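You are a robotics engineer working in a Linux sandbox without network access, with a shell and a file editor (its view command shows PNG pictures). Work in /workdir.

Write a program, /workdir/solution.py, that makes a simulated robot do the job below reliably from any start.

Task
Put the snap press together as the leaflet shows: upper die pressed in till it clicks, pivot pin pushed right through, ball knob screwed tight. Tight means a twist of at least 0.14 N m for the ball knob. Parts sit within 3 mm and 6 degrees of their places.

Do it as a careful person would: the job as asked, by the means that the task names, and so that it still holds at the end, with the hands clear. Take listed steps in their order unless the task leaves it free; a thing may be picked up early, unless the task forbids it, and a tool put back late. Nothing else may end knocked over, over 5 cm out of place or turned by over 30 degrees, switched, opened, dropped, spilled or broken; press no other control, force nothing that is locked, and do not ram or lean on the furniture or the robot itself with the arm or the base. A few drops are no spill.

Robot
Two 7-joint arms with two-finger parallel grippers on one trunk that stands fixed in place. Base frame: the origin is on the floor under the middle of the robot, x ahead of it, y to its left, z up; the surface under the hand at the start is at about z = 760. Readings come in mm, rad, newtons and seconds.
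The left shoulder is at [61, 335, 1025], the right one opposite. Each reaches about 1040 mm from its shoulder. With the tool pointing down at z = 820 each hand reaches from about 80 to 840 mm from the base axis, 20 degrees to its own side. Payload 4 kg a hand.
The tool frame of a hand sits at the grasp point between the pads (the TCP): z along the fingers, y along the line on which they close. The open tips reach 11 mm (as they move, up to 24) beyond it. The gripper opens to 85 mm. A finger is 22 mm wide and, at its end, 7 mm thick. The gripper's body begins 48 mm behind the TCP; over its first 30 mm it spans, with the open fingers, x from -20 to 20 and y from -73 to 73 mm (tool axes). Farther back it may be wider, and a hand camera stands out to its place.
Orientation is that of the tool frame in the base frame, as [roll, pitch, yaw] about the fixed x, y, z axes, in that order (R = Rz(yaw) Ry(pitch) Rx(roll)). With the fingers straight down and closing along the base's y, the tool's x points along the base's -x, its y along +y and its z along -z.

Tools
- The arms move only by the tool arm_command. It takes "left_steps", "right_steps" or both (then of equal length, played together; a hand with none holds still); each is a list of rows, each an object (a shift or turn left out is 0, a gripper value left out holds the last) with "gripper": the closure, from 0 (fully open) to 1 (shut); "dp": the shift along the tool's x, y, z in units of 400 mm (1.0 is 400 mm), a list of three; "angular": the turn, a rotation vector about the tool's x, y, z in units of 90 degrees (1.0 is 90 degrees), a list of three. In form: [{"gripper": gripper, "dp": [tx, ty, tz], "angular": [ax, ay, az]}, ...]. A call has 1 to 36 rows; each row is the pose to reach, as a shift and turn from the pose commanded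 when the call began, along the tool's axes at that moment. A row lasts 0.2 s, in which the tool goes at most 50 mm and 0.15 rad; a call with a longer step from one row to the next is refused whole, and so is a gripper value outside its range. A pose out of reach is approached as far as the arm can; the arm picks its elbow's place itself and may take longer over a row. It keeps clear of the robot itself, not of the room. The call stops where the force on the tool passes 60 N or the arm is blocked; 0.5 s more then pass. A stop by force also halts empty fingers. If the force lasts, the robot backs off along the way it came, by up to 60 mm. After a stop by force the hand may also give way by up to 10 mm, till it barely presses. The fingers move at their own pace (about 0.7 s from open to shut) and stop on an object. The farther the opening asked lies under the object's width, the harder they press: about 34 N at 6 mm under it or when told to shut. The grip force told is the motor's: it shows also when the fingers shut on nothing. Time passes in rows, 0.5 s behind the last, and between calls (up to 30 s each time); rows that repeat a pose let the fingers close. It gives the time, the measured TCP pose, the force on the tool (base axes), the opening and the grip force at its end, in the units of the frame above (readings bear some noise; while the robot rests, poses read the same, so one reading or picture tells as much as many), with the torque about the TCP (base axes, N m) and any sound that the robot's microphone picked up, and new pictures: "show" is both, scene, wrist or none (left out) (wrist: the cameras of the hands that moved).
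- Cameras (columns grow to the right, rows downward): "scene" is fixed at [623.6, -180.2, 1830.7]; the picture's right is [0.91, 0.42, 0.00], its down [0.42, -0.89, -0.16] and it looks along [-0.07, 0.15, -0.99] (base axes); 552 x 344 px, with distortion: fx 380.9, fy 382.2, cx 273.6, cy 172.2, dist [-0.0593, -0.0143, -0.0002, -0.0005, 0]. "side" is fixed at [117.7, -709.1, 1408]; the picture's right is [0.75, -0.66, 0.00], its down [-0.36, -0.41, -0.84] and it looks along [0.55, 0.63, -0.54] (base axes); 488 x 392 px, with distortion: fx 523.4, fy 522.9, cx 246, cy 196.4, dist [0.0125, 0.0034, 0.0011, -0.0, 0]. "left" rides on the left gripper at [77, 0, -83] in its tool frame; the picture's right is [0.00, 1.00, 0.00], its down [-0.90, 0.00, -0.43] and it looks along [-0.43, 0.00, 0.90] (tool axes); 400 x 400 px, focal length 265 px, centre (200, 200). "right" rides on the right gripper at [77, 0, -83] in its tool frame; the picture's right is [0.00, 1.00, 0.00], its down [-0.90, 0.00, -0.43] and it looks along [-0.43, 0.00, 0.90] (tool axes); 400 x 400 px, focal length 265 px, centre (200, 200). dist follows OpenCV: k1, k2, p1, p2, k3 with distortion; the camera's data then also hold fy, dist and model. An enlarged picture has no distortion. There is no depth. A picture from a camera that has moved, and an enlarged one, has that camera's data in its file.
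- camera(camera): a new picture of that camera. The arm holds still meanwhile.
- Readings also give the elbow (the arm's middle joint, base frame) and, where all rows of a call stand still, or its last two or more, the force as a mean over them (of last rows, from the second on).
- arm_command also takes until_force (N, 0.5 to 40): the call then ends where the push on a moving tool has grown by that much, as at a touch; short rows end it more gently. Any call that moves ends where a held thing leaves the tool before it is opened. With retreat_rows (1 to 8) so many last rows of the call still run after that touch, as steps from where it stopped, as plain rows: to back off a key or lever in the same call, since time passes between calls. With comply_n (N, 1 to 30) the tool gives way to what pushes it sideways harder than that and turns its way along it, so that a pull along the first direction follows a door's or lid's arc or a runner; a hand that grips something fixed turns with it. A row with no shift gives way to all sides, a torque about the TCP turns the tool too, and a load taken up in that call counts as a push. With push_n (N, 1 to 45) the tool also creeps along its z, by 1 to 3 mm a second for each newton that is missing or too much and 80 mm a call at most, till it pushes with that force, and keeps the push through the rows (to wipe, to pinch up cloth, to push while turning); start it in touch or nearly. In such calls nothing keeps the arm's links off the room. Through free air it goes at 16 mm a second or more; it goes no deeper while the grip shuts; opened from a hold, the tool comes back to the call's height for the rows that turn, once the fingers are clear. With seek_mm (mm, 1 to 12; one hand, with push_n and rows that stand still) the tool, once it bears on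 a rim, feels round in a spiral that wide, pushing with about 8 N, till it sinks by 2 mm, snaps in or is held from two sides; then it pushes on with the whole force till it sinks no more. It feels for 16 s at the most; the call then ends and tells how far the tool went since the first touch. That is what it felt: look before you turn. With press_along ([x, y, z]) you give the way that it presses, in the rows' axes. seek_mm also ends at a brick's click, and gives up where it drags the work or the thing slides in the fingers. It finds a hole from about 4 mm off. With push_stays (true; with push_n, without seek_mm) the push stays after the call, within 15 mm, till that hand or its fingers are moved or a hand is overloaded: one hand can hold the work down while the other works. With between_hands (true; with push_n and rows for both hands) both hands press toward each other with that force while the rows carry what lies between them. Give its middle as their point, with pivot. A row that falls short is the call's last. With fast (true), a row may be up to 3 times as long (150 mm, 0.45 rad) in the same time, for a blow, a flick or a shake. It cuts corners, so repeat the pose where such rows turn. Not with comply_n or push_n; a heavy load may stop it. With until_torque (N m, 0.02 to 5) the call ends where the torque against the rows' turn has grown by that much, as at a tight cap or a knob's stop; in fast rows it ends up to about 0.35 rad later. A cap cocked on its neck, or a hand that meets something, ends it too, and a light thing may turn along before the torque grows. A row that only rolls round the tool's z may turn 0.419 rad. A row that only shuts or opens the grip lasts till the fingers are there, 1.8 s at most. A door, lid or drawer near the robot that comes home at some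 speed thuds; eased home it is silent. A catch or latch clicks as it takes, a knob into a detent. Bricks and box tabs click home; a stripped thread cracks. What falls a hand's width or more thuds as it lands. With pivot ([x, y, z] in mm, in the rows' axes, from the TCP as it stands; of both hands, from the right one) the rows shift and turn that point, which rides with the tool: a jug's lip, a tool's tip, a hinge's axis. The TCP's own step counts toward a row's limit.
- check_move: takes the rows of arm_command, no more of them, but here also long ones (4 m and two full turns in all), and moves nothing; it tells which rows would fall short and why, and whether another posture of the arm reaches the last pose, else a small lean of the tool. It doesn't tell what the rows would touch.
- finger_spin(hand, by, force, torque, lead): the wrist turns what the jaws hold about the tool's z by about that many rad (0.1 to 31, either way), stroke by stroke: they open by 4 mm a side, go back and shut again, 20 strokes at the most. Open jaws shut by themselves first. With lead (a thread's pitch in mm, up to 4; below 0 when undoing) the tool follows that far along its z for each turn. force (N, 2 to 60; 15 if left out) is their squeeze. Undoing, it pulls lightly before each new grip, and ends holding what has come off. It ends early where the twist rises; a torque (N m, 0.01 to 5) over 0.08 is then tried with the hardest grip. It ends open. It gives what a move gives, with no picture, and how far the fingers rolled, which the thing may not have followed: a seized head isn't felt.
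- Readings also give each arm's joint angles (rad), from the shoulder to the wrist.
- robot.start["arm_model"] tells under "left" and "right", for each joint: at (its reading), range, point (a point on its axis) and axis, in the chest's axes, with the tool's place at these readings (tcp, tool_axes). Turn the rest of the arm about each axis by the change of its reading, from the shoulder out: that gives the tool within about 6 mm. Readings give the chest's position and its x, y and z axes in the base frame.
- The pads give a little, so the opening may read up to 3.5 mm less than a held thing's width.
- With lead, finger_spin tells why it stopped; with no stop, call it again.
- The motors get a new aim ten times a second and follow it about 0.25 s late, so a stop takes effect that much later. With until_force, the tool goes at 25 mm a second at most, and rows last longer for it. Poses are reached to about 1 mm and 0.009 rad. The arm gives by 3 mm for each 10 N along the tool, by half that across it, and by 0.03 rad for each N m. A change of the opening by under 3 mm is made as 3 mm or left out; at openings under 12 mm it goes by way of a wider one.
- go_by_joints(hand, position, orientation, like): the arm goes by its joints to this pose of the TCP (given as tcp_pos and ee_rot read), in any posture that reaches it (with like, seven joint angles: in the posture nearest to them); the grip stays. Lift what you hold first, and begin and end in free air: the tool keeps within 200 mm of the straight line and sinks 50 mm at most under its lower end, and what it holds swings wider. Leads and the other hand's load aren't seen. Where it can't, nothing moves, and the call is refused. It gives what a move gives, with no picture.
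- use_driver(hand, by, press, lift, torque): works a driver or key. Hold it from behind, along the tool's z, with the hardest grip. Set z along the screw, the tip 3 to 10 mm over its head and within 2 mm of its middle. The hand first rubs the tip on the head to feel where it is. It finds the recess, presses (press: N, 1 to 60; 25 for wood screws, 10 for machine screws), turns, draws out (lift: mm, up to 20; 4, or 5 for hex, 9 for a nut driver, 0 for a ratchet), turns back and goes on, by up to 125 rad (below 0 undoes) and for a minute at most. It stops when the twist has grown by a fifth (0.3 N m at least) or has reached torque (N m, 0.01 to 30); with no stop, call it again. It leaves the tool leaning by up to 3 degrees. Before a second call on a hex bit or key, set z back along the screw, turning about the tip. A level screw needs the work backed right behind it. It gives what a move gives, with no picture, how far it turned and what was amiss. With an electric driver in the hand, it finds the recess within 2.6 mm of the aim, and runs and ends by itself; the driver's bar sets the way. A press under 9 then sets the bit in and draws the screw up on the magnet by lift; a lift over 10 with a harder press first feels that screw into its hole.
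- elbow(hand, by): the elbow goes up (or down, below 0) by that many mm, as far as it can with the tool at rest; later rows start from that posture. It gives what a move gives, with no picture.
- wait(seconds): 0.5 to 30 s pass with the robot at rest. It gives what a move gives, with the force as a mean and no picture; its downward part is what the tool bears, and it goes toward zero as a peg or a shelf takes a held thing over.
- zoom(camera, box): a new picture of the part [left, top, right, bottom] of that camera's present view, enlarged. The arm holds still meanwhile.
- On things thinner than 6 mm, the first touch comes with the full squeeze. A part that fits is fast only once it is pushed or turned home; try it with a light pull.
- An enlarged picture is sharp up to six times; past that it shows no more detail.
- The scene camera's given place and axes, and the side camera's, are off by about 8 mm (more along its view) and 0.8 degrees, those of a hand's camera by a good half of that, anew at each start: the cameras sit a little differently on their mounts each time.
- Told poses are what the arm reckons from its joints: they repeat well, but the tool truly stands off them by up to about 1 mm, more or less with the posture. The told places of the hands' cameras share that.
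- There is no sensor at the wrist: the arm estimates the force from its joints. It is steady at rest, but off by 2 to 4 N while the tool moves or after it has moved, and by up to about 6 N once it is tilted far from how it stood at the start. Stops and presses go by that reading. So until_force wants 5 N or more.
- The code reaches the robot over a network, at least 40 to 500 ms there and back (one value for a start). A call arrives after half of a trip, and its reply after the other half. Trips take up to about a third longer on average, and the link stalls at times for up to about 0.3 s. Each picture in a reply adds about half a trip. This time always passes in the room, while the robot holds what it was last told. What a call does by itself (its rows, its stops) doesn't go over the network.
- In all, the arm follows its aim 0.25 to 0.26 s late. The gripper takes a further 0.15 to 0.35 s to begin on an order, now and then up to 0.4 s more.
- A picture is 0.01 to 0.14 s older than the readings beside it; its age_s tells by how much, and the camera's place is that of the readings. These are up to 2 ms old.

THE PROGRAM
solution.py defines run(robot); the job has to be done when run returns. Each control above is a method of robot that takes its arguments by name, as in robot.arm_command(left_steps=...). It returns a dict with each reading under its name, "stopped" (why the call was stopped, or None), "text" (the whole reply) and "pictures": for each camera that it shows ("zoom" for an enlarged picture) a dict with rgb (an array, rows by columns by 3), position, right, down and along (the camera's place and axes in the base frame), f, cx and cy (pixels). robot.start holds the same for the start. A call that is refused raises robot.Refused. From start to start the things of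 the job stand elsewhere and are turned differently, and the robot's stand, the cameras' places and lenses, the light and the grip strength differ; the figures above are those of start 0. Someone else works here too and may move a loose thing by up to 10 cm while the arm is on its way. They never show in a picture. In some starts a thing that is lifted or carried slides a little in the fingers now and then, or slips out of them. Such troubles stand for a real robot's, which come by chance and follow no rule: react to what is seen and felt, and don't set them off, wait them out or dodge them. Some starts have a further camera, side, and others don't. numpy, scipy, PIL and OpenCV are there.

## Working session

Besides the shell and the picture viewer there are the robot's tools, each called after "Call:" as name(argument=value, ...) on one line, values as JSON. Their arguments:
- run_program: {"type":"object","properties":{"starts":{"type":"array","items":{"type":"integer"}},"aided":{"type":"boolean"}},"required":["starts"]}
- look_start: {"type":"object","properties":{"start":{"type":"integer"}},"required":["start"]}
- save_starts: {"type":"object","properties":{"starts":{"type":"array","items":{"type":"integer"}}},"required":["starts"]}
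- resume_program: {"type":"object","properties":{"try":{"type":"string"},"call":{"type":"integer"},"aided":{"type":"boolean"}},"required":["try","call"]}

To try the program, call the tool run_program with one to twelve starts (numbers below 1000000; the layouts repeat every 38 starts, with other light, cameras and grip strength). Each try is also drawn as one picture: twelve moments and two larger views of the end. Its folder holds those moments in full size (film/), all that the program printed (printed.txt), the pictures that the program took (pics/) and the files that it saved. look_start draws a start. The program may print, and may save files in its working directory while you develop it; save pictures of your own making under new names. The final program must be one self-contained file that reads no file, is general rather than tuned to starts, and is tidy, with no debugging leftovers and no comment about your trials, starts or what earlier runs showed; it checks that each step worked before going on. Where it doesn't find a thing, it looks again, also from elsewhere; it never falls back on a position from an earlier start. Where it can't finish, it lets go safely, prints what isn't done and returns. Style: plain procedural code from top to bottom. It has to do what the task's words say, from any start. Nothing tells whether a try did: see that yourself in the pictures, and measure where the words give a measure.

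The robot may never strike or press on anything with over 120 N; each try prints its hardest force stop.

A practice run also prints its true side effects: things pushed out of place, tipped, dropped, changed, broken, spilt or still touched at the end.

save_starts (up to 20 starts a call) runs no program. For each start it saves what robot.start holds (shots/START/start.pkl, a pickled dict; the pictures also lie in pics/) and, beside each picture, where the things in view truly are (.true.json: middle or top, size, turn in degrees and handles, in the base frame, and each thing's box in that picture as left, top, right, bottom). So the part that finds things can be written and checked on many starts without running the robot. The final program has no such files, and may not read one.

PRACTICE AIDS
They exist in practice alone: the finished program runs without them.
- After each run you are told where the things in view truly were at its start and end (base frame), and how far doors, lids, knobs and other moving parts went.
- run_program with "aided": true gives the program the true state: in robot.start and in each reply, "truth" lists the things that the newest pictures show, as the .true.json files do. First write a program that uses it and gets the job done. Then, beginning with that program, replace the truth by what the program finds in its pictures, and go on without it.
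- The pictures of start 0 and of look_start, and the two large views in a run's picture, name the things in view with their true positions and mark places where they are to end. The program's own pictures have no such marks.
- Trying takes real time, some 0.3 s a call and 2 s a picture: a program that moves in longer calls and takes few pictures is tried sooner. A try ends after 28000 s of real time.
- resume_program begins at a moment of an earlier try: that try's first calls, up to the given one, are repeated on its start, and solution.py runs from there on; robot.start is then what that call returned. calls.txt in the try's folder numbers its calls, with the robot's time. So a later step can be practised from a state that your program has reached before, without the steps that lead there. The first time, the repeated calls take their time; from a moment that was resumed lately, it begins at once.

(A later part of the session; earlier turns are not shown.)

```bash
cd /workdir/dev; cat p4_plan.py
```

```text
# ---------------------------------------------------------------- grips and plans

SPARE = 8.5                # how much wider than a part the jaws are opened
BACK = shift(z=-55)        # from a grip to where the hand comes from and goes to
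RAM_HEAD = 33.0            # the width of the ram's head
HANDOVER = 6.0             # cost of passing a part to the other hand
RELAY = 16.0               # cost of laying a part down and taking it anew
UNGUARDED = 8.0            # cost of turning the knob with no finger on the pin


def slanted(slope, low, width):
    """The tool pose that has the z axis between its pads, with their lowest corner at low."""
    rise = 11 * np.cos(np.radians(slope)) + 6.5 * np.sin(np.radians(slope))
    return shift(z=low + rise) @ turn("y", 90 + slope) @ turn("z", 180) @ shift(z=6.5 - tip(width))


def grips(width, zone, slopes, low, base=LEVEL, sides=(0,), cost=0.0):
    """Ways to hold a part where it has this width. Two hands can hold different zones at once."""
    return [{"pose": base @ turn("z", side) @ slanted(slope, low, width) @ turn("z", flip), "width": width, "zone": zone,
             "cost": cost + 0.2 * rank} for rank, slope in enumerate(slopes) for side in sides for flip in (0, 180)]


def pinches(width, zone, z, slopes, depth=4.5):
    """Makeshift grips for a part that lies awkwardly: the fingertips reach only depth past its axis, at z."""
    return [grip for slope in slopes for grip in grips(width, zone, (0,), -11, shift(z=z) @ turn("y", slope) @ shift(x=depth - 6.5), cost=6)]


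def endways(low, high):
    """Makeshift grips on both ends, for a part that has rolled against something."""
    return grips(high - low, "ends", (0,), -11, shift(z=(low + high) / 2) @ turn("x", 90) @ shift(x=-1), cost=7)


GRIPS = {
    "lower die": grips(23.8, "body", (28, 36, 20, 44, 0, 60, 90), 16.5) + grips(9.4, "shank", (0,), -10, cost=1)
    + pinches(23.8, "body", 23, (-90, -55, -20, 15)) + endways(0, 31),
    "spring": grips(31.2, "top", (90, 70, 50, 30), 13) + grips(31.2, "top", (0,), 5, cost=1) + endways(0, 32),
    "ram": grips(15.8, "shank", (30, 20, 10, 0), 45) + grips(RAM_HEAD, "head", (90, 60, 30, 0), 80.5, sides=(0, 30, 60), cost=1)
    + grips(RAM_HEAD, "head", (60, 30), 85, cost=6) + pinches(15.8, "end", 18, (-90, -60, -30, 0, 30)),
    "upper die": grips(22, "body", (8, 15, 0), -9) + grips(8, "stem", (90, 80), 17)
    + pinches(22, "body", 7, range(-90, 91, 30)) + endways(0, 24.5),
    "lever": [grip for x, cost in ((-95, 0), (-46, 1)) for grip in
              grips(11.6, x, (90, 70, 50), -4, shift(x=x), (0, 180), cost)
              + [grip for roll in (90, -90) for grip in grips(21.5, x, (90, 70), -3.5, shift(x=x) @ turn("x", roll), (0, 180), 1)]],
    "pin": grips(17.9, "head", (0, 30, 60, 90), 1.5) + grips(7.7, "shaft", (0,), -40, cost=1)
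    + pinches(17.9, "head", 6, range(-60, 61, 30)) + pinches(7.7, "shaft", -29, range(-90, 31, 30), 3.5) + endways(-38, 12),
    "knob": [grip for slope in (90, 75, 60, 45, 30) for grip in grips(35.6, slope, (slope,), 8.5, cost=(90 - slope) / 90)]
    + [grip for slope in range(-90, 91, 20) for grip in pinches(35.6, slope, 19, (slope,), 7)] + endways(0, 36.8),
}
# No grip: the upper die stands loose on the edges of level fingers, with the hand's camera above them.
LEDGE = {"pose": slanted(0, -22, 8) @ shift(z=5), "width": 8, "cost": 0}
TURNS = {name: np.array([turn("z", angle) for angle in range(0, 360, {"lever": 360, "ram": 90, "lower die": 4}.get(name, 15))]) for name in SEATS}

# For each part: the way it goes in, in the frame's axes, and how far before its seat it is held
# to be measured, is just clear of the rim, is surely past the rim, and is let go.
WAYS = {"lower die": ((0, 0, -1), 20, 17, 10.5, 0), "spring": ((0, 0, -1), 10, 6.5, 0.5, 0), "ram": ((0, 0, -1), 86, 49, 41, 37),
        "upper die": ((0, 0, 1), 15, 11.5, 4.5, 1.5), "lever": ((0, 0, -1), 31, 28, 21.5, 0), "pin": ((0, 1, 0), 44, 40, 32, 0),
        "knob": ((0, 0, -1), 18, 14.5, 8.5, 7.5)}
LIFTS = {"lower die": 19, "ram": 25, "lever": 20, "knob": 18}
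# How far from its place a part may be measured and still count as put in.
LIMITS = {"lower die": 3, "spring": 3.3, "ram": 5, "upper die": 4, "lever": 1.5, "pin": 20, "knob": 11}


def before_seat(name, distance):
    """The part's pose so far before its seat."""
    seat = fitted["lever"] @ inv(SEATS["lever"]) @ SEATS[name] if name == "knob" and "lever" in fitted else SEATS[name]
    return things["frame"] @ shift(*-np.multiply(WAYS[name][0], distance)) @ seat


def over_seat(name, pose):
    """Whether the part stands in the press, at its seat or somewhat above or below it."""
    return norm((pose - before_seat(name, 0))[:3, 3] * (1, 1, 0.5)) < 30


def lift_of(name, pose):
    """How far the part has to rise to be free of what it stands in."""
    if over_seat(name, pose) and WAYS[name][0][2] < 0:
        return max(12, (before_seat(name, WAYS[name][1]) - pose)[2, 3])
    return LIFTS.get(name, 12)


def jaw_states(name, grip, at_seat=False):
    """The tool's balls with open jaws, with shut ones, and with the part between them."""
    shut = hand_balls(grip["width"])
    return hand_balls(parted(name, grip["width"], at_seat)), shut, np.r_[shut, part_balls(name, inv(grip["pose"]))]


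def parted(name, width, at_seat):
    """The opening that lets a part go. At its seat the ram drops, and its head has to pass between the fingers."""
    return (RAM_HEAD if name == "ram" and at_seat else width) + SPARE


def present_grip(hand):
    return {"pose": inv(held[hand][1]), "width": held[hand][2], "cost": 0}


def rated(hand, grip, steps, obstacles, heavy=False, other_angles=None):
    """The paths in steps, given as (poses, balls), as plans: (cost, poses, first posture)."""
    paths = np.stack([poses for poses, _ in steps], 1)
    others = robot_balls(hand, arms[OTHER[hand]]["parked"] if other_angles is None else other_angles)
    costs, angles = rate_paths(hand, paths, [balls for _, balls in steps], obstacles, 0.5, others, heavy)
    return list(zip(costs + grip["cost"], paths, angles))


def easiest(plans):
    return min(plans, key=lambda plan: plan[0])


def plan_pick(hand, name, pose, grip):
    """In along the fingers to the grip (the third pose), up out of its holder, and on upward or backward."""
    wide, shut, loaded = jaw_states(name, grip)
    at = np.tile(pose @ TURNS[name] @ grip["pose"], (2, 1, 1))
    lifted, upward = raised(at, lift_of(name, pose)), (np.arange(len(at)) < len(at) / 2)[:, None, None]
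    steps = [(at @ BACK, wide), (at @ shift(z=-25), wide), (at, np.r_[wide, shut]), (lifted, shut)]
    steps += [(np.where(upward, raised(lifted, way), lifted @ shift(z=-way)), loaded) for way in (20, 40, 60)]
    return easiest(rated(hand, grip, steps, scene([name])))


def plan_seat(hand, name, grip):
    """In along the fingers to where the part is measured (the third pose), on to its seat, and back along the fingers."""
    wide, shut, loaded = jaw_states(name, grip, at_seat=True)
    _, wait, clear, _, end = WAYS[name]
    ready, entering, seated = (before_seat(name, distance) @ TURNS[name] @ grip["pose"] for distance in (wait, (clear + end) / 2, end))
    steps = [(ready @ BACK, loaded), (ready @ shift(z=-25), shut), (ready, shut), (entering, shut),
             (seated, np.r_[wide, shut]), (seated @ BACK, wide)]
    cost, path, angles = easiest(rated(hand, grip, steps, scene([name]), heavy=name == "upper die"))
    return (np.inf if name == "ram" and grip["width"] > 20 else cost), path, angles


def plan_ledge():
    """With level fingers from beside the press (the first pose) in under the ram, and up; as (cost, path, posture, hand).

    The other hand must be able to stand the upper die on them there.
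    """
    name, balls, plans = "upper die", hand_balls(LEDGE["width"]), []
    under, seated = (before_seat(name, distance) @ TURNS["lower die"] @ LEDGE["pose"] for distance in (7.5, 0))
    for hand, (up, aside, back) in itertools.product(HANDS, ((0, 0, 80), (25, 0, 70), (10, 65, 45), (10, -65, 45))):
        steps = [(poses, balls) for poses in (under @ shift(up, aside, -back), under @ shift(z=-40), under, seated)]
        cost, path, angles = easiest(rated(hand, LEDGE, steps, scene([name]), heavy=True))
        if np.isfinite(cost):
            cost += min(plan_perch(hand, angles, OTHER[hand], name, grip)[0] for grip in GRIPS[name])
        plans.append((cost, path, angles, hand))
    return easiest(plans)


def plan_perch(low, low_angles, hand, name, grip):
    """Down with the part to over the low hand's level fingers (the third pose), onto them, and back along the fingers."""
    if hand == low:
        return np.inf, None, None
    wide, _, loaded = jaw_states(name, grip)
    at = forward(arms[low], low_angles)[0][0] @ inv(LEDGE["pose"]) @ TURNS[name] @ grip["pose"]
    steps = [(raised(at, height), loaded) for height in (60, 45, 30)] + [(at, wide), (at @ BACK, wide)]
    return easiest(rated(hand, grip, steps, scene([name]), other_angles=low_angles))


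def plan_lift(hand, grip):
    """In along the fingers to the head of the seated ram (the second pose), and a little up with it."""
    wide, shut, _ = jaw_states("ram", grip)
    at = before_seat("ram", 0) @ TURNS["ram"] @ grip["pose"]
    steps = [(at @ BACK, wide), (at, np.r_[wide, shut]), (raised(at, 8), shut)]
    return easiest(rated(hand, grip, steps, scene(["ram"]), other_angles=posture(OTHER[hand])))


def plan_strokes(hand, grip, other_angles):
    """In along the fingers to the knob on its stud (the second pose), and a quarter turn round with it."""
    wide = jaw_states("knob", grip)[0]
    arc = [shift(*before_seat("knob", 3)[:3, 3]) @ TURNS["knob"] @ turn("z", -angle) @ grip["pose"] for angle in (0, 30, 60, 90)]
    return easiest(rated(hand, grip, [(poses, wide) for poses in (arc[0] @ BACK, *arc)], scene(["knob"]), other_angles=other_angles))


def plan_touch(hand, spots, others, heavy=False):
    """Down along a spot's z with shut fingertips till they are at the spot (the second pose)."""
    tips = [shift(x=(11 * np.sin(np.radians(slope)) - 6.5 * np.cos(np.radians(slope))) * (slope < 90)) @ slanted(slope, 0, 0) @ turn("z", flip)
            for slope in (90, 70, 50, 35, 20) for flip in (0, 180)]
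    tips = np.array([turn("z", side) @ pose for pose in tips for side in range(0, 360, 15)])
    paths = np.concatenate([np.stack([spot @ shift(z=40) @ tips, spot @ tips], 1) for spot in spots])
    costs, angles = rate_paths(hand, paths, [hand_balls(0)] * 2, scene(), 1.5, others, heavy)
    return easiest(zip(costs, paths, angles))


def plan_poke(hand, out):
    """Shut fingertips to just before the head of the pin, which stands out so far."""
    return plan_touch(hand, [before_seat("pin", out + 3) @ shift(z=12)], robot_balls(hand, arms[OTHER[hand]]["parked"]))


def plan_turning():
    """The easiest way to turn the knob, as (cost, path, posture, hand, grip, guard).

    The guard is a plan for the other hand to keep the loose pin from working out, or None if it can't get there.
    """
    plans = []
    for hand in HANDS:
        other, poke = OTHER[hand], plan_poke(OTHER[hand], 0)
        choices = [(UNGUARDED, None, arms[other]["parked"])]
        if np.isfinite(poke[0]):
            choices.append((poke[0] / 2, poke, exact_postures(other, poke[1][1], poke[2])[0]))
        for (extra, guard, other_angles), grip in itertools.product(choices, GRIPS["knob"]):
            if grip["cost"] < 1:
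                cost, path, angles = plan_strokes(hand, grip, other_angles)
                plans.append((cost + extra, path, angles, hand, grip, guard))
    return easiest(plans)


def free_spots(count):
    """Random points on the table, among the places where the things stood."""
    return chance.dirichlet(np.full(len(link["places"]), 0.4), count) @ link["places"]


def plan_rest(hand, onward=None):
    """Down to a free spot with the held part lying as it can rest (the second pose), and back along the fingers.

    Given the onward costs, the spot is one where the part is easily taken again.
    """
    name, carried, _ = held[hand]
    grip = present_grip(hand)
    wide, _, loaded = jaw_states(name, grip)
    tilts = [rest[0] @ twirl for rest in LOOKS[name][1] for twirl in TURNS[name][::max(1, len(TURNS[name]) // 12)]]
    rests = np.array([laid(name, tilt, 0.5) @ grip["pose"] for tilt in tilts])
    drops = np.maximum(0, TABLE + 3 - (placed(rests, wide[:, :3])[..., 2] - wide[:, 3]).min(1))
    rests = [raised(rest, drop) for rest, drop in zip(rests, drops) if drop < drops.min() + 5]
    at = np.array([shift(*spot) @ turn("z", chance.uniform(0, 360)) @ rests[chance.integers(len(rests))] for spot in free_spots(2000)])
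    lifted = {other: raised(pose, 100) for other, pose in scene().items()}
    gaps = room_gap(placed(raised(at, 100), loaded[:, :3]), loaded[:, 3], lifted)
    at = at[gaps >= min(25, np.quantile(gaps, 0.97))]
    plans = rated(hand, grip, [(raised(at, 50), loaded), (at, wide), (at @ BACK, wide)], scene())
    best = easiest(plans)
    if onward:
        plans = [(cost + min([plan[0] for plan in plan_fetch(name, path[1] @ carried, onward, np.inf)] + [99]), path, angles)
                 for cost, path, angles in sorted(plans, key=lambda plan: plan[0])[:10] if cost < best[0] + 3]
    return easiest(plans or [best])


def onward_costs(name, plan_end):
    """For each hand and grip, what it costs to get the part from there to where plan_end takes it."""
    costs = {hand: np.array([plan_end(hand, name, grip)[0] for grip in GRIPS[name]]) for hand in HANDS}
    passing = np.array([[HANDOVER + a["cost"] if a["zone"] != b["zone"] else np.inf for b in GRIPS[name]] for a in GRIPS[name]])
    for hand in HANDS * 2:
        costs[hand] = np.minimum(costs[hand], (passing + costs[OTHER[hand]]).min(1))
    return costs


def plan_fetch(name, pose, onward, relay):
    """The ways to pick the part up, best first, as (cost, hand, grip, path, posture); relay is the cost by way of the table."""
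    plans = []
    for hand in HANDS:
        for grip, rest in zip(GRIPS[name], np.minimum(onward[hand], relay)):
            if np.isfinite(rest):
                cost, path, angles = plan_pick(hand, name, pose, grip)
                plans.append((cost + rest, hand, grip, path, angles))
    return sorted((plan for plan in plans if np.isfinite(plan[0])), key=lambda plan: plan[0])


def plan_takes(name, giving, width, onward, budget):
    """Grips, as (cost, grip, pose), in which the other hand can take the part from this one."""
    def swept(pose, wide):
        return np.vstack([np.c_[placed(pose @ shift(z=-back), balls[:, :3]), balls[:, 3]]
                          for balls, back in ((hand_balls(wide), 0), (hand_balls(wide + SPARE), 0), (hand_balls(wide + SPARE), 20))])

    giver, takes = swept(giving, width), []
    for grip, cost in zip(GRIPS[name], onward):
        if cost + HANDOVER < budget:
            poses, taker = TURNS[name] @ grip["pose"], swept(LEVEL, grip["width"])
            gaps = ball_gap(placed(poses, taker[:, :3]), taker[:, 3], giver, 8)
            takes += [(cost + (8 - gap) / 4, grip, pose) for gap, pose in zip(gaps, poses) if gap > 0.8]
    return sorted(takes, key=lambda take: take[0])


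def plan_meeting(hand, onward, budget):
    """Where the hands can meet low over the table, if that leads on for less than the budget.

    Gives the giver's pose and posture, and the taker's grip, its pose in the part's axes and its posture; or None.
    """
    name, carried, width = held[hand]
    other, giving = OTHER[hand], inv(carried)
    takes = plan_takes(name, giving, width, onward[other], budget)
    if not takes:
        return None
    count = 5000
    parts = np.tile(LEVEL, (count, 1, 1))
    parts[:, :3, :3] = Rotation.from_quat(chance.normal(0, 1, (count, 4))).as_matrix()
    parts[:, :3, 3] = np.c_[free_spots(count), TABLE + 40 + 240 * chance.random(count) ** 2]
    parts = parts @ shift(*-middle_of(name, LEVEL))
    picks = (chance.random(count) ** 2 * len(takes)).astype(int)
    gives, grabs = parts @ giving, parts @ np.array([takes[k][2] for k in picks])
    good = np.flatnonzero((gives[:, 2, 2] < 0.3) & (grabs[:, 2, 2] < 0.3))
    give_cost, give_angles = rate_paths(hand, np.stack([gives, gives @ BACK], 1)[good], [tool_balls(hand)] * 2, scene(), 18,
                                        robot_balls(hand, arms[other]["parked"]))
    grab_paths = np.stack([grabs @ BACK, grabs], 1)[good]
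    cost = give_cost + rate_paths(other, grab_paths, [hand_balls(40)] * 2, scene(), 18, robot_balls(other, arms[hand]["parked"]))[0]
    cost += [takes[k][0] for k in picks[good]] + (parts[good, 2, 3] - TABLE) / 60
    for k in np.argsort(cost)[:30]:
        angles, strain = best_postures(other, grab_paths[k:k + 1], scene(), robot_balls(other, give_angles[k]))
        if np.isfinite(cost[k] + strain[0]):
            return gives[good[k]], give_angles[k], *takes[picks[good[k]]][1:], angles[0]
    return None
```

```bash
cd /workdir/dev; head -c 29000 p5_job.py
```

```text
# ---------------------------------------------------------------- handling the parts

PITCH = 1.25               # of the knob's thread
TIGHT = 0.2                # N m; the knob needs 0.14, and the reading is rough
SPIRAL = np.array([shift(*turn("z", 137.5 * k)[:3, 0] * k ** 0.5 * 0.65) for k in range(7)])


def go(hand, pose, angles):
    if not travel(hand, pose, angles):
        raise Setback(f"the {hand} arm found no way")


def close_on(hand, name, width):
    """Shut the jaws; they must come to rest at the part's width."""
    if abs(set_jaws(hand, 0) - width) > 3.5:
        set_jaws(hand, width + SPARE)
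        settle(hand, tool(hand) @ BACK)
        raise Setback(f"the fingers missed the {name}")


def reach_in(hand, name, goal):
    """Bring the open fingers along their own line round the part."""
    settle(hand, goal @ shift(z=-32), 0.5)
    if ease(hand, goal, 4, 10) > 2.5:
        settle(hand, tool(hand) @ BACK)
        raise Setback(f"the fingers met something on their way to the {name}")
    settle(hand, goal, 0.5)


def let_go(hand, at_seat=False):
    name, _, width = held.pop(hand)
    set_jaws(hand, parted(name, width, at_seat))
    settle(hand, tool(hand) @ BACK)


def press(hand, way, newtons, move=LEVEL, **options):
    return follow(hand, [move] * 8, push_n=float(newtons), press_along=list(np.array(way, float) @ tool(hand)[:3, :3]), **options)


def hold_down(hand, spots, newtons, others):
    """Press straight down on one of the spots with shut fingertips, and stay so; gives whether the hand could do that."""
    cost, path, angles = plan_touch(hand, spots, others, heavy=newtons > 20)
    if np.isinf(cost):
        return False
    set_jaws(hand, 0)
    go(hand, path[0], angles)
    for push in newtons * np.array([1, 0.85, 0.7, 0.55]):
        settle(hand, path[1], 0.5)
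        unloaded = force(hand)
        if not press(hand, (0, 0, -1), push, push_stays=True)["stopped"]:
            sideways = (force(hand) - unloaded) * (1, 1, 0)
            if not press(hand, (0, 0, -1), push, shift(*sideways / 3 @ tool(hand)[:3, :3]), push_stays=True)["stopped"]:
                return True
    settle(hand, path[0])
    return False


def put_down(hand, onward=None):
    """Lay the held part on a free spot of the table."""
    park(OTHER[hand])
    cost, path, angles = plan_rest(hand, onward)
    if np.isinf(cost):
        raise Setback(f"there is no place to lay the {held[hand][0]} down")
    go(hand, path[0], angles)
    ease(hand, raised(path[1], -1), 4)
    name, carried, _ = held[hand]
    things[name] = tool(hand) @ carried
    let_go(hand)


def steady_rest(hand):
    """A lever that lies askew between its rest's posts may be wedged there: hold the rest down with this hand."""
    if "rest" not in things:
        return False
    lever = inv(things["rest"]) @ things["lever"]
    if not (5 < lowest("lever", lever) < 12 and 2.5 < abs(heading(lever)) < 177.5):
        return False
    others = robot_balls(hand)
    others = np.r_[others, part_balls("lever", things["lever"])]
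    spots = [things["rest"] @ shift(*spot) for spot in grid((-64, -36, 0, 36, 64), (-26, 26), 11)]
    return hold_down(hand, spots, 10, np.r_[others, others + (0, 0, LIFTS["lever"], 0)])


def fetch(name, onward, relay):
    """Pick the part up in a grip that leads on into the press."""
    for _, hand, grip, path, angles in plan_fetch(name, things[name], onward, relay)[:4]:
        park(OTHER[hand])
        set_jaws(hand, grip["width"] + SPARE)
        if travel(hand, path[0], angles):
            break
    else:
        raise Setback(f"no hand can take the {name} where it is")
    pose = last_look(hand, name)
    path = pose @ inv(things[name]) @ path
    reach_in(hand, name, path[2])
    steadied = name == "lever" and steady_rest(OTHER[hand])
    close_on(hand, name, grip["width"])
    del things[name]
    held[hand] = name, inv(path[2]) @ pose, grip["width"]
    glide(hand, path[3], 4)
    if steadied:
        settle(OTHER[hand], raised(tool(OTHER[hand]), LIFTS[name]) @ BACK)
        park(OTHER[hand])
    glide(hand, path[-1], 8)


def see_held(hand, loose=False):
    """Measure the held part with both hands' cameras as they stand; gives its pose as the other hand reckons it."""
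    name, carried, _ = held[hand]
    views = [shoot(camera, corners(name, tool(hand) @ carried), 15) for camera in (hand, OTHER[hand])]
    if not measure_held(hand, views, loose):
        raise Setback(f"the {name} doesn't show in the hand as it should")
    return as_told(views[1], tool(hand) @ held[hand][1])


def hand_over(hand, give, give_angles, grip, take, take_angles):
    """Pass the held part to the other hand."""
    other, name = OTHER[hand], held[hand][0]
    go(hand, give, give_angles)
    set_jaws(other, grip["width"] + SPARE)
    go(other, tool(hand) @ held[hand][1] @ take @ BACK, take_angles)
    reach_in(other, name, see_held(hand) @ take)
    close_on(other, name, grip["width"])
    held[other] = name, inv(take), grip["width"]
    let_go(hand)


def bring(name, plan_end=plan_seat):
    """Get the part to just before its seat, by way of the other hand or the table if need be; gives the hand that has it."""
    onward = onward_costs(name, plan_end)
    relay = min(costs.min() for costs in onward.values()) + RELAY
    for _ in range(6):
        if not held:
            fetch(name, onward, relay)
        hand = next(iter(held))
        park(OTHER[hand])
        cost, path, angles = plan_end(hand, name, present_grip(hand))
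        if meeting := plan_meeting(hand, onward, min(cost, relay)):
            hand_over(hand, *meeting)
        elif cost < relay:
            go(hand, path[0], angles)
            settle(hand, path[2])
            return hand
        else:
            put_down(hand, onward)
            locate(name)
            relay += 3 * RELAY
    raise Setback(f"the hands can't bring the {name} to the press")


def line_up(hand, name):
    """Measure the held part against the press with both hands' cameras; gives whether that worked."""
    points = np.r_[corners(name, tool(hand) @ held[hand][1]), corners(name, before_seat(name, WAYS[name][2]))]
    fork = placed(things["frame"], grid((60, 115), (-20, 20), (190, 255)))
    views = []
    for target in (points, fork if name == "lever" else points):
        views += filter(None, [look(target, 22, views, **CLOSE_UP, hands=[OTHER[hand]])])
    park(OTHER[hand])
    views = [shoot(hand, points, 22)] + views
    shown = measure_held(hand, views)
    if name == "ram" and borne_out("spring", {**scene(), name: tool(hand) @ held[hand][1]}, views)[0] < 0.35 - link["doubt"] / 6:
        raise Setback("the spring doesn't show under the ram")
    return shown


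def aim(hand, distance, offset=LEVEL):
    """The tool's pose that has the held part so far before its seat, and off by an offset in the seat's axes."""
    name, carried, _ = held[hand]
    seat = before_seat(name, distance)
    angle = heading(inv(seat) @ tool(hand) @ carried)
    if name in ("ram", "lever"):
        angle = 360 / len(TURNS[name]) * round(angle * len(TURNS[name]) / 360)
    return seat @ offset @ turn("z", angle) @ inv(carried)


def standing_out(hand):
    """How far before its seat the held part is."""
    name, carried, _ = held[hand]
    return (inv(before_seat(name, 0)) @ tool(hand) @ carried)[2, 3] * (-1 if name == "upper die" else 1)


def come_near(hand, name, offset=LEVEL):
    """Bring the held part to just before the rim of its seat; gives whether nothing was in the way."""
    _, wait, clear, _, _ = WAYS[name]
    settle(hand, aim(hand, wait, offset), 0.4)
    return ease(hand, aim(hand, clear, offset), 3) < 2


def feel_in(hand, name, offset=LEVEL):
    """Ease the held part into its seat, trying in a spiral if it meets the rim; gives whether it got there."""
    _, _, clear, inside, end = WAYS[name]
    for around in offset @ SPIRAL if come_near(hand, name, offset) else ():
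        settle(hand, aim(hand, clear, around), 0.25)
        if ease(hand, aim(hand, inside, around), 1) < 1.8:
            return ease(hand, aim(hand, end - 0.7, around), 2) < 2.5
    return False


def seat_ram(hand, name):
    """Set the ram's end on its close-fitting hole, let the hand feel its way in, and see that the ram went along."""
    _, _, clear, inside, end = WAYS[name]
    for angle in (0, 1.5, -1.5) if come_near(hand, name) else ():
        settle(hand, aim(hand, clear, turn("z", angle)), 0.4)
        if ease(hand, aim(hand, inside, turn("z", angle)), 1) > 1.5:
            press(hand, (0, 0, -1), 8, seek_mm=3)
        if standing_out(hand) < inside + 1.5:
            ease(hand, raised(tool(hand), end - standing_out(hand)), 1)
            measure_held(hand, [shoot(hand, corners(name, before_seat(name, end)), 22)])
            return standing_out(hand) < inside + 2
    return False


def seat_lever(hand, name):
    """Lower the lever into the fork clear of the back stop, then slide it back against that."""
    if not feel_in(hand, name, shift(x=-3.5)):
        return False
    settle(hand, aim(hand, 0.4, shift(x=-3.5)), 0.4)
    glide(hand, aim(hand, 0.4, shift(x=2)), 0.7, until_force=6)
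    return True


def frame_tipped(hand):
    """Whether this hand's camera shows the frame leaning away from the pin."""
    name, carried, _ = held[hand]
    view = shoot(hand, corners(name, before_seat(name, 0)), 35)
    angles = np.arange(-0.6, 7, 0.3)
    leaning = [things["frame"] @ shift(y=47) @ turn("x", -angle) @ shift(y=-47) for angle in angles]
    shares = np.array([support("frame", {"frame": pose, name: tool(hand) @ carried}, view)[0] for pose in leaning])
    return shares[angles > 1.3].max() > shares[angles < 1.3].max() + 0.05


def push_pin(hand, name):
    """Push the pin into the fork in stages, as the frame may give way if it misses a hole; gives whether it is through all three."""
    if not come_near(hand, name):
        return False
    settle(hand, aim(hand, WAYS[name][2]), 0.25)
    for distance in (WAYS[name][3], 22, 9):
        if ease(hand, aim(hand, distance), 1.5) > 2 or frame_tipped(hand):
            return False
    ease(hand, aim(hand, -0.5), 1.5)
    return not frame_tipped(hand)


def hold_ram(hand):
    return hold_down(hand, [things["frame"] @ shift(z=FORK_FLOOR + 3)], 40, robot_balls(hand))


def press_die(hand):
    """Press the upper die up harder and harder till it clicks or gives way in the fingers; gives whether it clicked."""
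    for newtons in (12, 17, 22, 26, 30, 35):
        if "snap" in link["heard"] or standing_out(hand) < -2.5 or press(hand, UP, newtons)["stopped"]:
            break
    press(hand, UP, 2)
    clicked = "snap" in link["heard"] and "pop" not in link["heard"]
    link["stiff"] += not clicked
    return clicked


def snap_in(hand, name):
    """Hold the ram down with the other hand, and press the upper die into it."""
    if not hold_ram(OTHER[hand]):
        return False
    link["heard"] = ""
    clicked = feel_in(hand, name) and press_die(hand)
    settle(OTHER[hand], raised(tool(OTHER[hand]), 45))
    if not clicked and link["stiff"] > 1:
        raise Setback("the upper die doesn't click")
    return clicked


def perch_die(low, pose, angles):
    """Stand the upper die on the low hand's level fingers, at this pose beside the press."""
    name = "upper die"
    top = bring(name, functools.partial(plan_perch, low, exact_postures(low, pose, angles)[0]))
    set_jaws(low, LEDGE["width"])
    go(low, pose, angles)
    settle(low, pose, 0.5)
    seen, perch = see_held(top), tool(low) @ inv(LEDGE["pose"])
    goal = perch @ turn("z", heading(inv(perch) @ seen)) @ inv(seen) @ tool(top)
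    settle(top, raised(goal, 5), 0.5)
    ease(top, goal, 1, 6)
    let_go(top)
    held[low] = name, inv(LEDGE["pose"]), LEDGE["width"]


def slip_under_ram(low):
    """Lift the ram a little with the other hand, bring the perched die under it, and lower it onto the die's stem."""
    top = OTHER[low]
    see_held(low, loose=True)
    cost, path, angles = easiest(plan_lift(top, grip) for grip in GRIPS["ram"] if grip["zone"] == "head")
    if np.isinf(cost):
        raise Setback("no hand can lift the ram")
    set_jaws(top, RAM_HEAD + SPARE)
    go(top, path[0], angles)
    grasp = shift(*(last_look(top, "ram") - scene()["ram"])[:2, 3]) @ path[1]
    reach_in(top, "ram", grasp)
    close_on(top, "ram", RAM_HEAD)
    ease(top, raised(grasp, 8), 1, 12)
    settle(low, aim(low, 7.5) @ shift(z=-40), 0.5)
    ease(low, aim(low, 7.5), 3)
    on_stem = False
    for around in SPIRAL if measure_held(low, [shoot(low, corners("upper die", before_seat("upper die", 0)), 30)], loose=True) else ():
        settle(low, aim(low, 4.5, around), 0.3)
        if on_stem := ease(top, grasp, 1) < 2:
            break
        ease(top, raised(grasp, 8), 1, 12)
    set_jaws(top, RAM_HEAD + SPARE)
    settle(top, tool(top) @ BACK)
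    return on_stem


def snap_from_below():
    """Push the upper die in from beneath, for a snap that is stiffer than the pads' hold; gives the hand, or None if none gets there."""
    cost, path, angles, low = plan_ledge()
    if np.isinf(cost):
        return None
    top = OTHER[low]
    perch_die(low, path[0], angles)
    try:
        link["heard"], clicked = "", False
        if slip_under_ram(low) and hold_ram(top):
            ease(low, aim(low, WAYS["upper die"][4]), 1)
            clicked = press_die(low) or press_die(low)
            settle(top, raised(tool(top), 45))
            settle(low, aim(low, 6), 1)
    finally:
        things["upper die"] = tool(low) @ held[low][1]
        held[low] = *held[low][:2], 22
        let_go(low)
    if not clicked:
        raise Setback("the upper die doesn't click")
    del things["upper die"]
    return low


def off_place(name, pose):
    """How far, in mm, the ends of a part's axis are from their places; the lever may swing sideways in its fork."""
    ends = corners(name, LEVEL) * ((1, 0, 0) if name == "lever" else UP)
    errors = placed(inv(before_seat(name, 0)) @ pose, ends) - ends
    return norm(errors * ((1, 0, 0.3) if name == "lever" else 1), axis=1).max()


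def check(name, hand=None):
    """Measure where a part sits in the press, beginning with this hand's camera; gives how far along its axis it stands out."""
    expected = scene()[name]
    views = [shoot(hand, corners(name, expected), 25)] if hand else []
    for count in (2, 4):
        for _ in range(count - len(views)):
            views += filter(None, [look(corners(name, expected), 25, views, **CLOSE_UP)])
        pose = measure(name, expected, expected, FORKED if name == "lever" else SEATED, views) if views else None
        if pose is not None and off_place(name, pose) < LIMITS[name]:
            fitted[name] = inv(things["frame"]) @ pose
            return (inv(before_seat(name, 0)) @ pose)[2, 3]
    del fitted[name]
    things[name] = expected if pose is None else pose
    raise Setback(f"the {name} isn't in its place")


def set_in(hand, name):
    """Line the held part up with its seat, set it in and let go."""
    step = {"ram": seat_ram, "upper die": snap_in, "lever": seat_lever, "pin": push_pin}.get(name, feel_in)
    for _ in range(3):
        if line_up(hand, name) and step(hand, name):
            return let_go(hand, at_seat=True)
        settle(hand, aim(hand, WAYS[name][1]))
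    raise Setback(f"the {name} didn't go in")


def fit_part(name):
    """Bring the part to the press and set it in; gives the hand that did it."""
    hand = bring(name)
    try:
        set_in(hand, name)
    except Setback:
        if hand in held:
            ease(hand, aim(hand, WAYS[name][1]), 3)
            raise
        things.pop(name, None)
        for side in HANDS:
            back_off(side)
    return hand


def put_in(name):
    """Find a part, put it into the press and see that it sits."""
    stiff = name == "upper die" and link["stiff"] > 1
    for hand in [hand for hand in held if held[hand][0] != name or stiff]:
        put_down(hand)
    if not held:
        locate(name)
        if off_place(name, things[name]) < LIMITS[name]:
            fitted[name] = inv(things["frame"]) @ things.pop(name)
            check(name)
            return
    hand = stiff and snap_from_below() or fit_part(name)
    fitted[name] = inv(things["frame"]) @ before_seat(name, WAYS[name][4] * (name == "knob"))
    if check(name, hand) > 1.5 and name == "pin":
        push_pin_home()


def poke_pin(hand, path, angles, depth):
    """Bring shut fingertips before the pin's head, and go on along the pin by this depth."""
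    park(OTHER[hand])
    set_jaws(hand, 0)
    go(hand, path[0], angles)
    settle(hand, path[1], 0.5)
    ease(hand, shift(*things["frame"][:3, 1] * depth) @ path[1], 1)


def push_pin_home():
    """See that the pin is right through; push on its head with a fingertip if it isn't."""
    for allowed in (1.2, 1.6, 2, 2.4):
        if (out := check("pin")) < allowed:
            return
        cost, path, angles, hand = easiest((*plan_poke(hand, out), hand) for hand in HANDS)
        if np.isfinite(cost):
            poke_pin(hand, path, angles, out + 4.5)
            settle(hand, path[0])
            fitted["pin"] = SEATS["pin"]
    raise Setback("the pin isn't right through")


def stroke(hand, start, grip, degrees, squeeze):
    """Swing the open jaws back to start, shut them on the knob, turn it and open them; gives the twist that it bore at the end."""
    def arc(first, last):
        return [row(inv(tool(hand)) @ start @ inv(grip["pose"]) @ turn("z", -angle) @ shift(z=-angle / 150) @ grip["pose"])
                for angle in np.linspace(first, last, 2 + int(abs(last - first) / 7.6))[1:]]

    back = arc(heading(start @ inv(tool(hand))), 0)
    reply = call("arm_command", **{hand + "_steps": back + [{**back[-1], **jaws(grip["width"] - squeeze)}] * 2 + arc(0, degrees)})
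    loaded, width = torque(hand), opening(hand)
    set_jaws(hand, grip["width"] + SPARE)
    if reply["stopped"] or abs(width - grip["width"]) > 3.5:
        raise Setback("the fingers lost the knob")
    borne, along = loaded - torque(hand), tool(hand)[:3, 2]
    return min(borne[2], borne @ along / along[2])


def centre_knob():
    """Bring the lever to the middle of its fork by the knob, with a finger of the other hand before the pin's head.

    Gives the hand, its pose with open jaws round the knob, the grip, and the other hand's plan.
    """
    cost, path, angles, hand, grip, guard = plan_turning()
    if np.isinf(cost):
        raise Setback("no hand can turn the knob")
    if guard:
        poke_pin(OTHER[hand], *guard[1:], 2.3)
    else:
        park(OTHER[hand])
    set_jaws(hand, grip["width"] + SPARE)
    go(hand, path[0], angles)
    start = shift(*last_look(hand, "knob")[:2, 3] - before_seat("knob", 3)[:2, 3]) @ path[1]
    reach_in(hand, "knob", start)
    close_on(hand, "knob", grip["width"])
    start = shift(*-things["frame"][:3, 1] * fitted["knob"][1, 3]) @ start
    settle(hand, start, 0.4)
    set_jaws(hand, grip["width"] + SPARE)
    fitted["lever"], fitted["knob"][:2, 3] = SEATS["lever"], SEATS["knob"][:2, 3]
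    return hand, start, grip, guard


def leave_knob(hand, guard):
    """Draw both hands away; gives how far the knob stands above its seat."""
    settle(hand, tool(hand) @ BACK)
    if guard:
        settle(OTHER[hand], guard[1][0])
    return check("knob", hand)


def screw_knob(squeeze):
    """Screw the knob down, in long strokes while it stands high, till the fingers slip on it; gives whether it is tight."""
    quarters = int((fitted["knob"][2, 3] - SEATS["knob"][2, 3] - 1.2) / PITCH * 4)
    hand, start, grip, guard = centre_knob()
    firm = []
    for count in range(max(quarters, 0) + 45):
        fitted["knob"][2, 3] = SEATS["knob"][2, 3] + max(quarters - count, 0) * PITCH / 4
        degrees = 20 if any(firm[-1:]) else 90 if count < quarters else 35
        firm.append(stroke(hand, start, grip, degrees, squeeze) > TIGHT)
        if tight := sum(firm[-4:]) == 3 and all(firm[-2:]):
            break
    return leave_knob(hand, guard) < 2.5 and tight


def tighten():
    """Screw the knob tight, with a harder squeeze if the fingers slip too soon."""
    push_pin_home()
    if not any(screw_knob(squeeze) for squeeze in (4.5, 6, 9)):
        raise Setback("the knob isn't tight")


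def straighten():
    """See that the tightening has neither left the lever askew in its fork nor worked the pin out."""
    for allowed in (1.6, 2.2, 2.8, 3.4):
        if abs(fitted["knob"][1, 3]) < allowed:
            return push_pin_home()
        hand, _, _, guard = centre_knob()
        leave_knob(hand, guard)
    raise Setback("the lever stands askew")


def back_off(hand):
    """Draw the hand away if it stands close to anything."""
    balls, poses = tool_balls(hand), np.array([tool(hand), tool(hand) @ BACK, raised(tool(hand), 55)])
    here, behind, _ = room_gap(placed(poses, balls[:, :3]), balls[:, 3], scene())
    if here < 12:
        ease(hand, poses[1 if behind > here else 2], 5, 12)


def frame_stands():
    """Measure the frame anew from two sides; gives whether it is about where it was."""
    views, pose = [], things["frame"]
    for _ in range(2):
        views += filter(None, [look(corners("frame", pose)[::5], 30, views, (300, 380), (35, 50, 65))])
        if not views:
            return False
        pose = refined("frame", pose, views, scene(fitted), STANDING / 2)
    if borne_out("frame", {**scene(), "frame": pose}, views)[0] < 0.55:
        return False
    things["frame"] = pose
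    return True


def recover(step):
    """After a setback, get the hands clear and see whether the frame and its newest part still stand as they did."""
    for hand in HANDS:
        back_off(hand)
    if not frame_stands():
        find_frame(clear_overview())
        frame_stands()
    if step in things and over_seat(step, things[step]):
        locate(step)
    if fitted and not (step in things and over_seat(step, things[step])):
        check(list(fitted)[-1])


def steps_left(done):
    """What is still to do; what was done to the knob counts only while it is in its place."""
    if "knob" not in fitted:
        done -= {"tightening", "straightening"}
    return [step for step in ("bearings", *SEATS, "tightening", "straightening") if step not in done and step not in fitted]


def run(robot):
    wake(robot)
    done, setbacks, shaken = set(), [], False
    while (left := steps_left(done)) and setbacks.count(step := left[0]) < 9:
        link["doubt"] = 0.3 * setbacks.count(step)
        try:
            if shaken:
                shaken = False
                recover(step)
            elif step in SEATS:
                put_in(step)
            else:
                {"bearings": get_bearings, "tightening": tighten, "straightening": straighten}[step]()
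                done.add(step)
        except (Setback, robot.Refused) as trouble:
            print(f"{step}: {trouble}")
            setbacks.append(step)
            shaken = step != "bearings"
    for hand in HANDS:
        try:
            if hand in held:
                put_down(hand)
            park(hand)
        except (Setback, robot.Refused) as trouble:
            print(trouble)
    print(f"Not done: {', '.join(left)}." if left else "The press is put together.")
```

```bash
cd /workdir/dev; tail -c +29001 p5_job.py; cat dbg.py
```

```text
# ---- development harness
import pickle, time, base64
np.set_printoptions(precision=2, suppress=True, linewidth=200)
NAMES = {"snap press frame": "frame", "lower die": "lower die", "return spring": "spring", "square ram": "ram", "press lever": "lever",
         "pivot pin": "pin", "upper die": "upper die", "ball knob": "knob", "die rack": "rack", "pin cradle": "cradle", "lever rest": "rest"}
TRUTH, T0, N, DEPTH, SHOT = {}, time.time(), [0], [0], [0]
LOG = open("log.txt", "w")
def say(*a): _print("[%d %ds]" % (N[0], time.time() - T0) + " " * DEPTH[0], *a, flush=True, file=LOG)
_print = print
def print(*a): say("PRINT", *a); _print(*a, flush=True)
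def wrap(name, after=None, before=None, nest=False):
    f = globals()[name]
    def g(*a, **k):
        memo = before(*a, **k) if before else None
        DEPTH[0] += nest
        try: r = f(*a, **k)
        finally: DEPTH[0] -= nest
        if after: after(r, memo, *a, **k)
        return r
    globals()[name] = g
def rel(P): 
    Q = inv(things["frame"]) @ P; return "%s r%s" % (Q[:3, 3], np.degrees(rotation_of(Q)).round(1))
def dev(name, P):
    Q = inv(before_seat(name, 0)) @ P; z = before_seat(name, 0)[:3, :3].T @ P[:3, 2]
    return "d%s tilt%s yaw %.1f" % (Q[:3, 3], np.degrees(z[:2]).round(1), heading(Q))
def picture(tag, views, poses, names):
    ims = []
    for view in views:
        k = 600 / max(view["rgb"].shape[:2]); im = cv2.resize((255 * (view["rgb"] / 255.) ** 0.75).astype(np.uint8), None, fx=k, fy=k, interpolation=cv2.INTER_CUBIC)
        for name in names:
            if name not in poses: continue
            P, W = outline(name, poses, view)
            if len(P) == 0: continue
            s, nr, sz = across(view, P, W); ok = edge_gaps(view, s, nr)[0] < 1 + 0.4 / sz
            for p, o in zip((s + 0.5) * k - 0.5, ok): cv2.circle(im, (int(round(p[0])), int(round(p[1]))), 1, (0, 255, 255) if o else (255, 0, 255), -1)
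        ims.append(cv2.copyMakeBorder(im, 0, 600 - im.shape[0], 0, 0, cv2.BORDER_CONSTANT))
    SHOT[0] += 1; f = "v%02d_%s" % (SHOT[0], tag.replace(" ", ""))
    cv2.imwrite(f + ".jpg", np.hstack(ims)[..., ::-1])
    pickle.dump(dict(views=[{k: v for k, v in w.items() if k not in ("edges", "colours", "top")} for w in views], poses=poses, eyes=dict(eyes), things=dict(things), fitted=dict(fitted),
                     tools={h: tool(h) for h in HANDS}, held=dict(held), truth=dict(TRUTH)), open(f + ".pkl", "wb"))
    return f
class Spy:
    def __init__(s, robot): s.r = robot; s.start = robot.start; s.Refused = robot.Refused
    def __getattr__(s, control):
        def f(**k):
            try: r = getattr(s.r, control)(**k)
            except s.r.Refused as e:
                say("REFUSED", control, str(e)[:150]); raise
            N[0] += 1; link["t"] = r.get("time_s", 0)
            for th in r.get("truth") or []: TRUTH[NAMES.get(th["name"], th["name"])] = th
            if r["stopped"] and "as much as was asked" not in r["stopped"]: say("STOPPED", control, r["stopped"][:150])
            for l in r["text"].split("\n"):
                if l.startswith("heard") or "out of reach" in l: say("TEXT", l[:150])
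            return r
        return f
def truth(name):
    t = TRUTH.get(name); return "" if not t else "truth %s y%s t%s" % (t["centre"], t["yaw"], t["tilt"])
def _state(name): pickle.dump(dict(things=things, fitted=fitted, held=held, eyes=eyes, arms=arms, places=link["places"], first=link["first view"], scene={k: v for k, v in link["pictures"]["scene"].items() if k != "rgb"}), open("state_%d.pkl" % N[0], "wb")); say("=====", name)
def _ease(r, m, hand, goal, step, limit=8):
    if link.get("verbose") or r > 1.5: say("ease", hand[0], "went %.1f short %.2f" % (m - r, r), "F", things["frame"][:3, :3].T @ force(hand))
def _measure(r, m, name, expected, axes, spread, views):
    poses = {**scene(), name: expected if r is None else r}
    f = picture("m_" + name, views, poses, ["frame", name] + ["lever"] * (name in ("knob", "pin")))
    say(f, "None" if r is None else "moved %s %s" % ((inv(axes) @ r @ inv(expected) @ axes)[:3, 3], np.degrees(rotation_of(inv(axes) @ r @ inv(expected) @ axes)).round(1)),
        "sup", np.array([support(name, poses, v)[0] for v in views]), np.array([support("frame", poses, v)[0] for v in views]), "frame moved", (inv(m) @ things["frame"])[:2, 3].round(1),
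        ("lever %s %s" % (dev("lever", poses["lever"]), np.array([support("lever", poses, v)[0] for v in views]))) if name in ("knob", "pin") and "lever" in fitted else "")
def _recognise(r, m, name, views, middle, reach, known, guesses=()):
    if views[-1]["camera"] != "scene" and name != "frame" and (len(views) > 1 or r[1] < 0.5):
        f = picture("r_" + name, views, {**known, **({name: r[0]} if r[1] else {})}, [name])
        say(f, None if not r[1] else "%s z%s sup %.2f" % (middle_of(name, r[0]).round(1), r[0][:3, 2], r[1]), truth(name))
def _survey(r, m, view, names):
    say(picture("survey", [view], scene(), list(scene())), " ".join("%s%s" % (n[:3], middle_of(n, things[n]).round().astype(int)) if n in things else n + ":NONE" for n in names))
def _plan(r, m, name, pose, onward, relay):
    if r and np.isfinite(relay): c, h, g, p, q = r[0]; say("plan", h, g["zone"], "slope %d" % np.degrees(np.arcsin(-p[2][2, 2])), "cost %.1f" % c, len(r))
wrap("put_in", before=_state, nest=True)
wrap("ease", _ease, lambda hand, goal, *a, **k: short_of(hand, goal))
wrap("measure", _measure, lambda *a: things["frame"])
wrap("recognise", _recognise)
wrap("recognise_fallen", _recognise)
wrap("survey_all", lambda r, m, view, names: _survey(r, m, view, list(scene())))
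wrap("novelties", lambda r, m, view: _survey(r, m, view, list(scene())))
wrap("plan_fetch", _plan)
wrap("calibrate", lambda r, m, views: say("calibrated", r[:3, 3], "%.1f" % heading(r), np.array([support("frame", {"frame": r}, v)[0] for v in views]), truth("frame"), views[0]["camera"], np.r_[eyes[views[0]["camera"]][:3, 3], np.degrees(rotation_of(eyes[views[0]["camera"]]))]))
wrap("close_on", lambda r, m, hand, name, width: name in fitted or say("grip", hand, name, m, "->", opening(hand), force(hand)), lambda hand, *a: opening(hand))
wrap("check", lambda r, m, name, *a, **k: say("check", name, "%.2f" % r, dev(name, things["frame"] @ fitted[name]), truth(name)))
wrap("press", lambda r, m, hand, way, n, *a, **k: say("press", hand[0], n, "z %.1f" % (tool(hand)[2, 3] - (aim(hand, 0)[2, 3] if hand in held else 0)), np.array([force(h)[2] for h in HANDS])))
wrap("tighten", before=lambda: _state("tighten"), nest=True)
wrap("straighten", before=lambda: _state("straighten"), nest=True)
wrap("recover", before=lambda s: _state("recover"), nest=True)
wrap("put_down", before=lambda hand, *a: say("put_down", hand))
wrap("hand_over", before=lambda hand, give, *a: say("hand_over", hand, give[:3, 3].round()))
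wrap("frame_tipped", lambda r, m, hand: r and say("frame_tipped", standing_out(hand)))
wrap("seat_lever", lambda r, m, hand, name: say("seat_lever", r, dev(name, tool(hand) @ held[hand][1])))
wrap("seat_ram", lambda r, m, hand, name: say("seat_ram", r, dev(name, tool(hand) @ held[hand][1])))
wrap("centre_knob", lambda r, m: say("centre_knob", r[0], r[2]["zone"], "guard", r[3] and "%.1f" % r[3][0], force(OTHER[r[0]])))
wrap("last_look", lambda r, m, hand, name: say("last_look", hand, name, (r - scene()[name])[:3, 3]))
wrap("stroke", lambda r, m, hand, start, grip, degrees, squeeze: say("stroke %d/%.1f twist %.2f" % (degrees, squeeze, r), link["heard"][-20:]) if r > 0.1 or link.get("verbose") else None)
wrap("hold_down", lambda r, m, hand, spots, n, o: say("hold_down", hand, n, r, force(hand), "slope %d" % np.degrees(np.arcsin(-tool(hand)[2, 2]))))
wrap("novelties", lambda r, m, view: say("novelties", [p[:2].round() for p in r]))
def _examine(r, m, name, guess): say("examine", name, middle_of(name, guess).round(), r)
wrap("examine", _examine)
wrap("travel", lambda r, m, hand, *a: r or say("travel failed", hand))
_run = run
def run(robot):
    robot = Spy(robot)
    if "STATE" in globals():
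        S = pickle.loads(base64.b64decode(STATE)); N[0] = CALL
        def wake(robot):
            link.update(robot.start, robot=robot, heard="", doubt=0, stiff=0, places=S["places"][:, :2], pictures={"scene": S["scene"]}); link["verbose"] = 1; link["first view"] = S.get("first")
            for k in ("things", "fitted", "held", "eyes", "arms"): globals()[k].update(S[k])
            call("wait", seconds=0.5)
        globals().update(wake=wake, get_bearings=lambda: None)
    _run(robot)
def _swivel(hand): return "elbow z %.0f q %s" % (link[hand + "_elbow"][2] - TABLE, posture(hand))
wrap("plan_ledge", lambda r, m: say("plan_ledge %.1f" % r[0], r[3], r[2]))
wrap("perch_die", lambda r, m, low, *a: (say("perched", _swivel(low)), _state("perched")))
wrap("slip_under_ram", lambda r, m, low: (say("slip_under_ram", r, dev("upper die", tool(low) @ held[low][1]), _swivel(low)), _state("under")))
```

```bash
cd /workdir/runs; grep -n -E "PRINT|STOPPED|=====|REFUSED|travel failed|TEXT" 040_start91/log.txt | cut -c1-170 | head -70; cat 040_start91/printed.txt | tail -20
```

```text
7:[65 248s] ===== lower die
13:[86 291s]  STOPPED arm_command stopped in row 5 (right hand): the force on the tool passed its limit at 62 N (the readings are from after the stop); the commanded pose
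14:[86 291s] PRINT lower die: the right arm was stopped on its way
15:[86 291s] ===== recover
16:[105 318s] ===== lower die
21:[123 354s] PRINT lower die: the lower die is no longer where it was
22:[123 354s] ===== recover
23:[141 387s] ===== lower die
30:[166 430s]  STOPPED arm_command stopped in row 3 (left hand): the held thing left the tool; the commanded pose is now the measured one
31:[166 430s] PRINT lower die: the lower die slipped out of the fingers
32:[166 430s] ===== recover
33:[182 455s] ===== lower die
43:[250 576s] ===== spring
52:[330 700s] ===== ram
83:[437 987s] PRINT ram: the ram was not found
84:[437 987s] ===== recover
87:[454 1015s] ===== ram
118:[560 1278s] PRINT ram: the ram was not found
119:[560 1278s] ===== recover
122:[576 1309s] ===== ram
133:[624 1431s]  STOPPED go_by_joints stopped (left hand): the arm was blocked; the commanded pose is now the measured one
148:[674 1545s] PRINT ram: the ram was not found
149:[674 1545s] ===== recover
152:[687 1560s] ===== ram
179:[790 1847s] PRINT ram: the ram was not found
180:[790 1847s] ===== recover
183:[804 1866s] ===== ram
198:[859 2022s]  STOPPED go_by_joints stopped (left hand): the force on the tool passed its limit at 62 N (the readings are from after the stop); the commanded pose is no
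199:[860 2024s]  STOPPED go_by_joints stopped (left hand): the arm was blocked (hand on something outside); the commanded pose is now the measured one
200:[861 2025s]  STOPPED go_by_joints stopped (left hand): the force on the tool passed its limit at 61 N (the readings are from after the stop); the commanded pose is no
201:[862 2026s]  STOPPED go_by_joints stopped (left hand): the force on the tool passed its limit at 66 N (the readings are from after the stop); the commanded pose is no
202:[862 2026s]  travel failed left
210:[917 2120s]  travel failed right
211:[917 2121s]  travel failed right
214:[938 2161s]  STOPPED arm_command stopped in row 8 (left hand): it sank and bears again, or is held from two sides; the commanded pose is now the measured one
220:[953 2178s] ===== upper die
236:[1076 2430s]  TEXT heard: snap
241:[1098 2465s] ===== lever
257:[1246 2716s] ===== pin
266:[1326 2831s] ===== knob
276:[1403 2939s] ===== tighten
286:[1518 3490s] ===== straighten
293:[1576 3568s] PRINT The press is put together.
lower die: the right arm was stopped on its way
lower die: the lower die is no longer where it was
lower die: the lower die slipped out of the fingers
ram: the ram was not found
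ram: the ram was not found
ram: the ram was not found
ram: the ram was not found
The press is put together.
```

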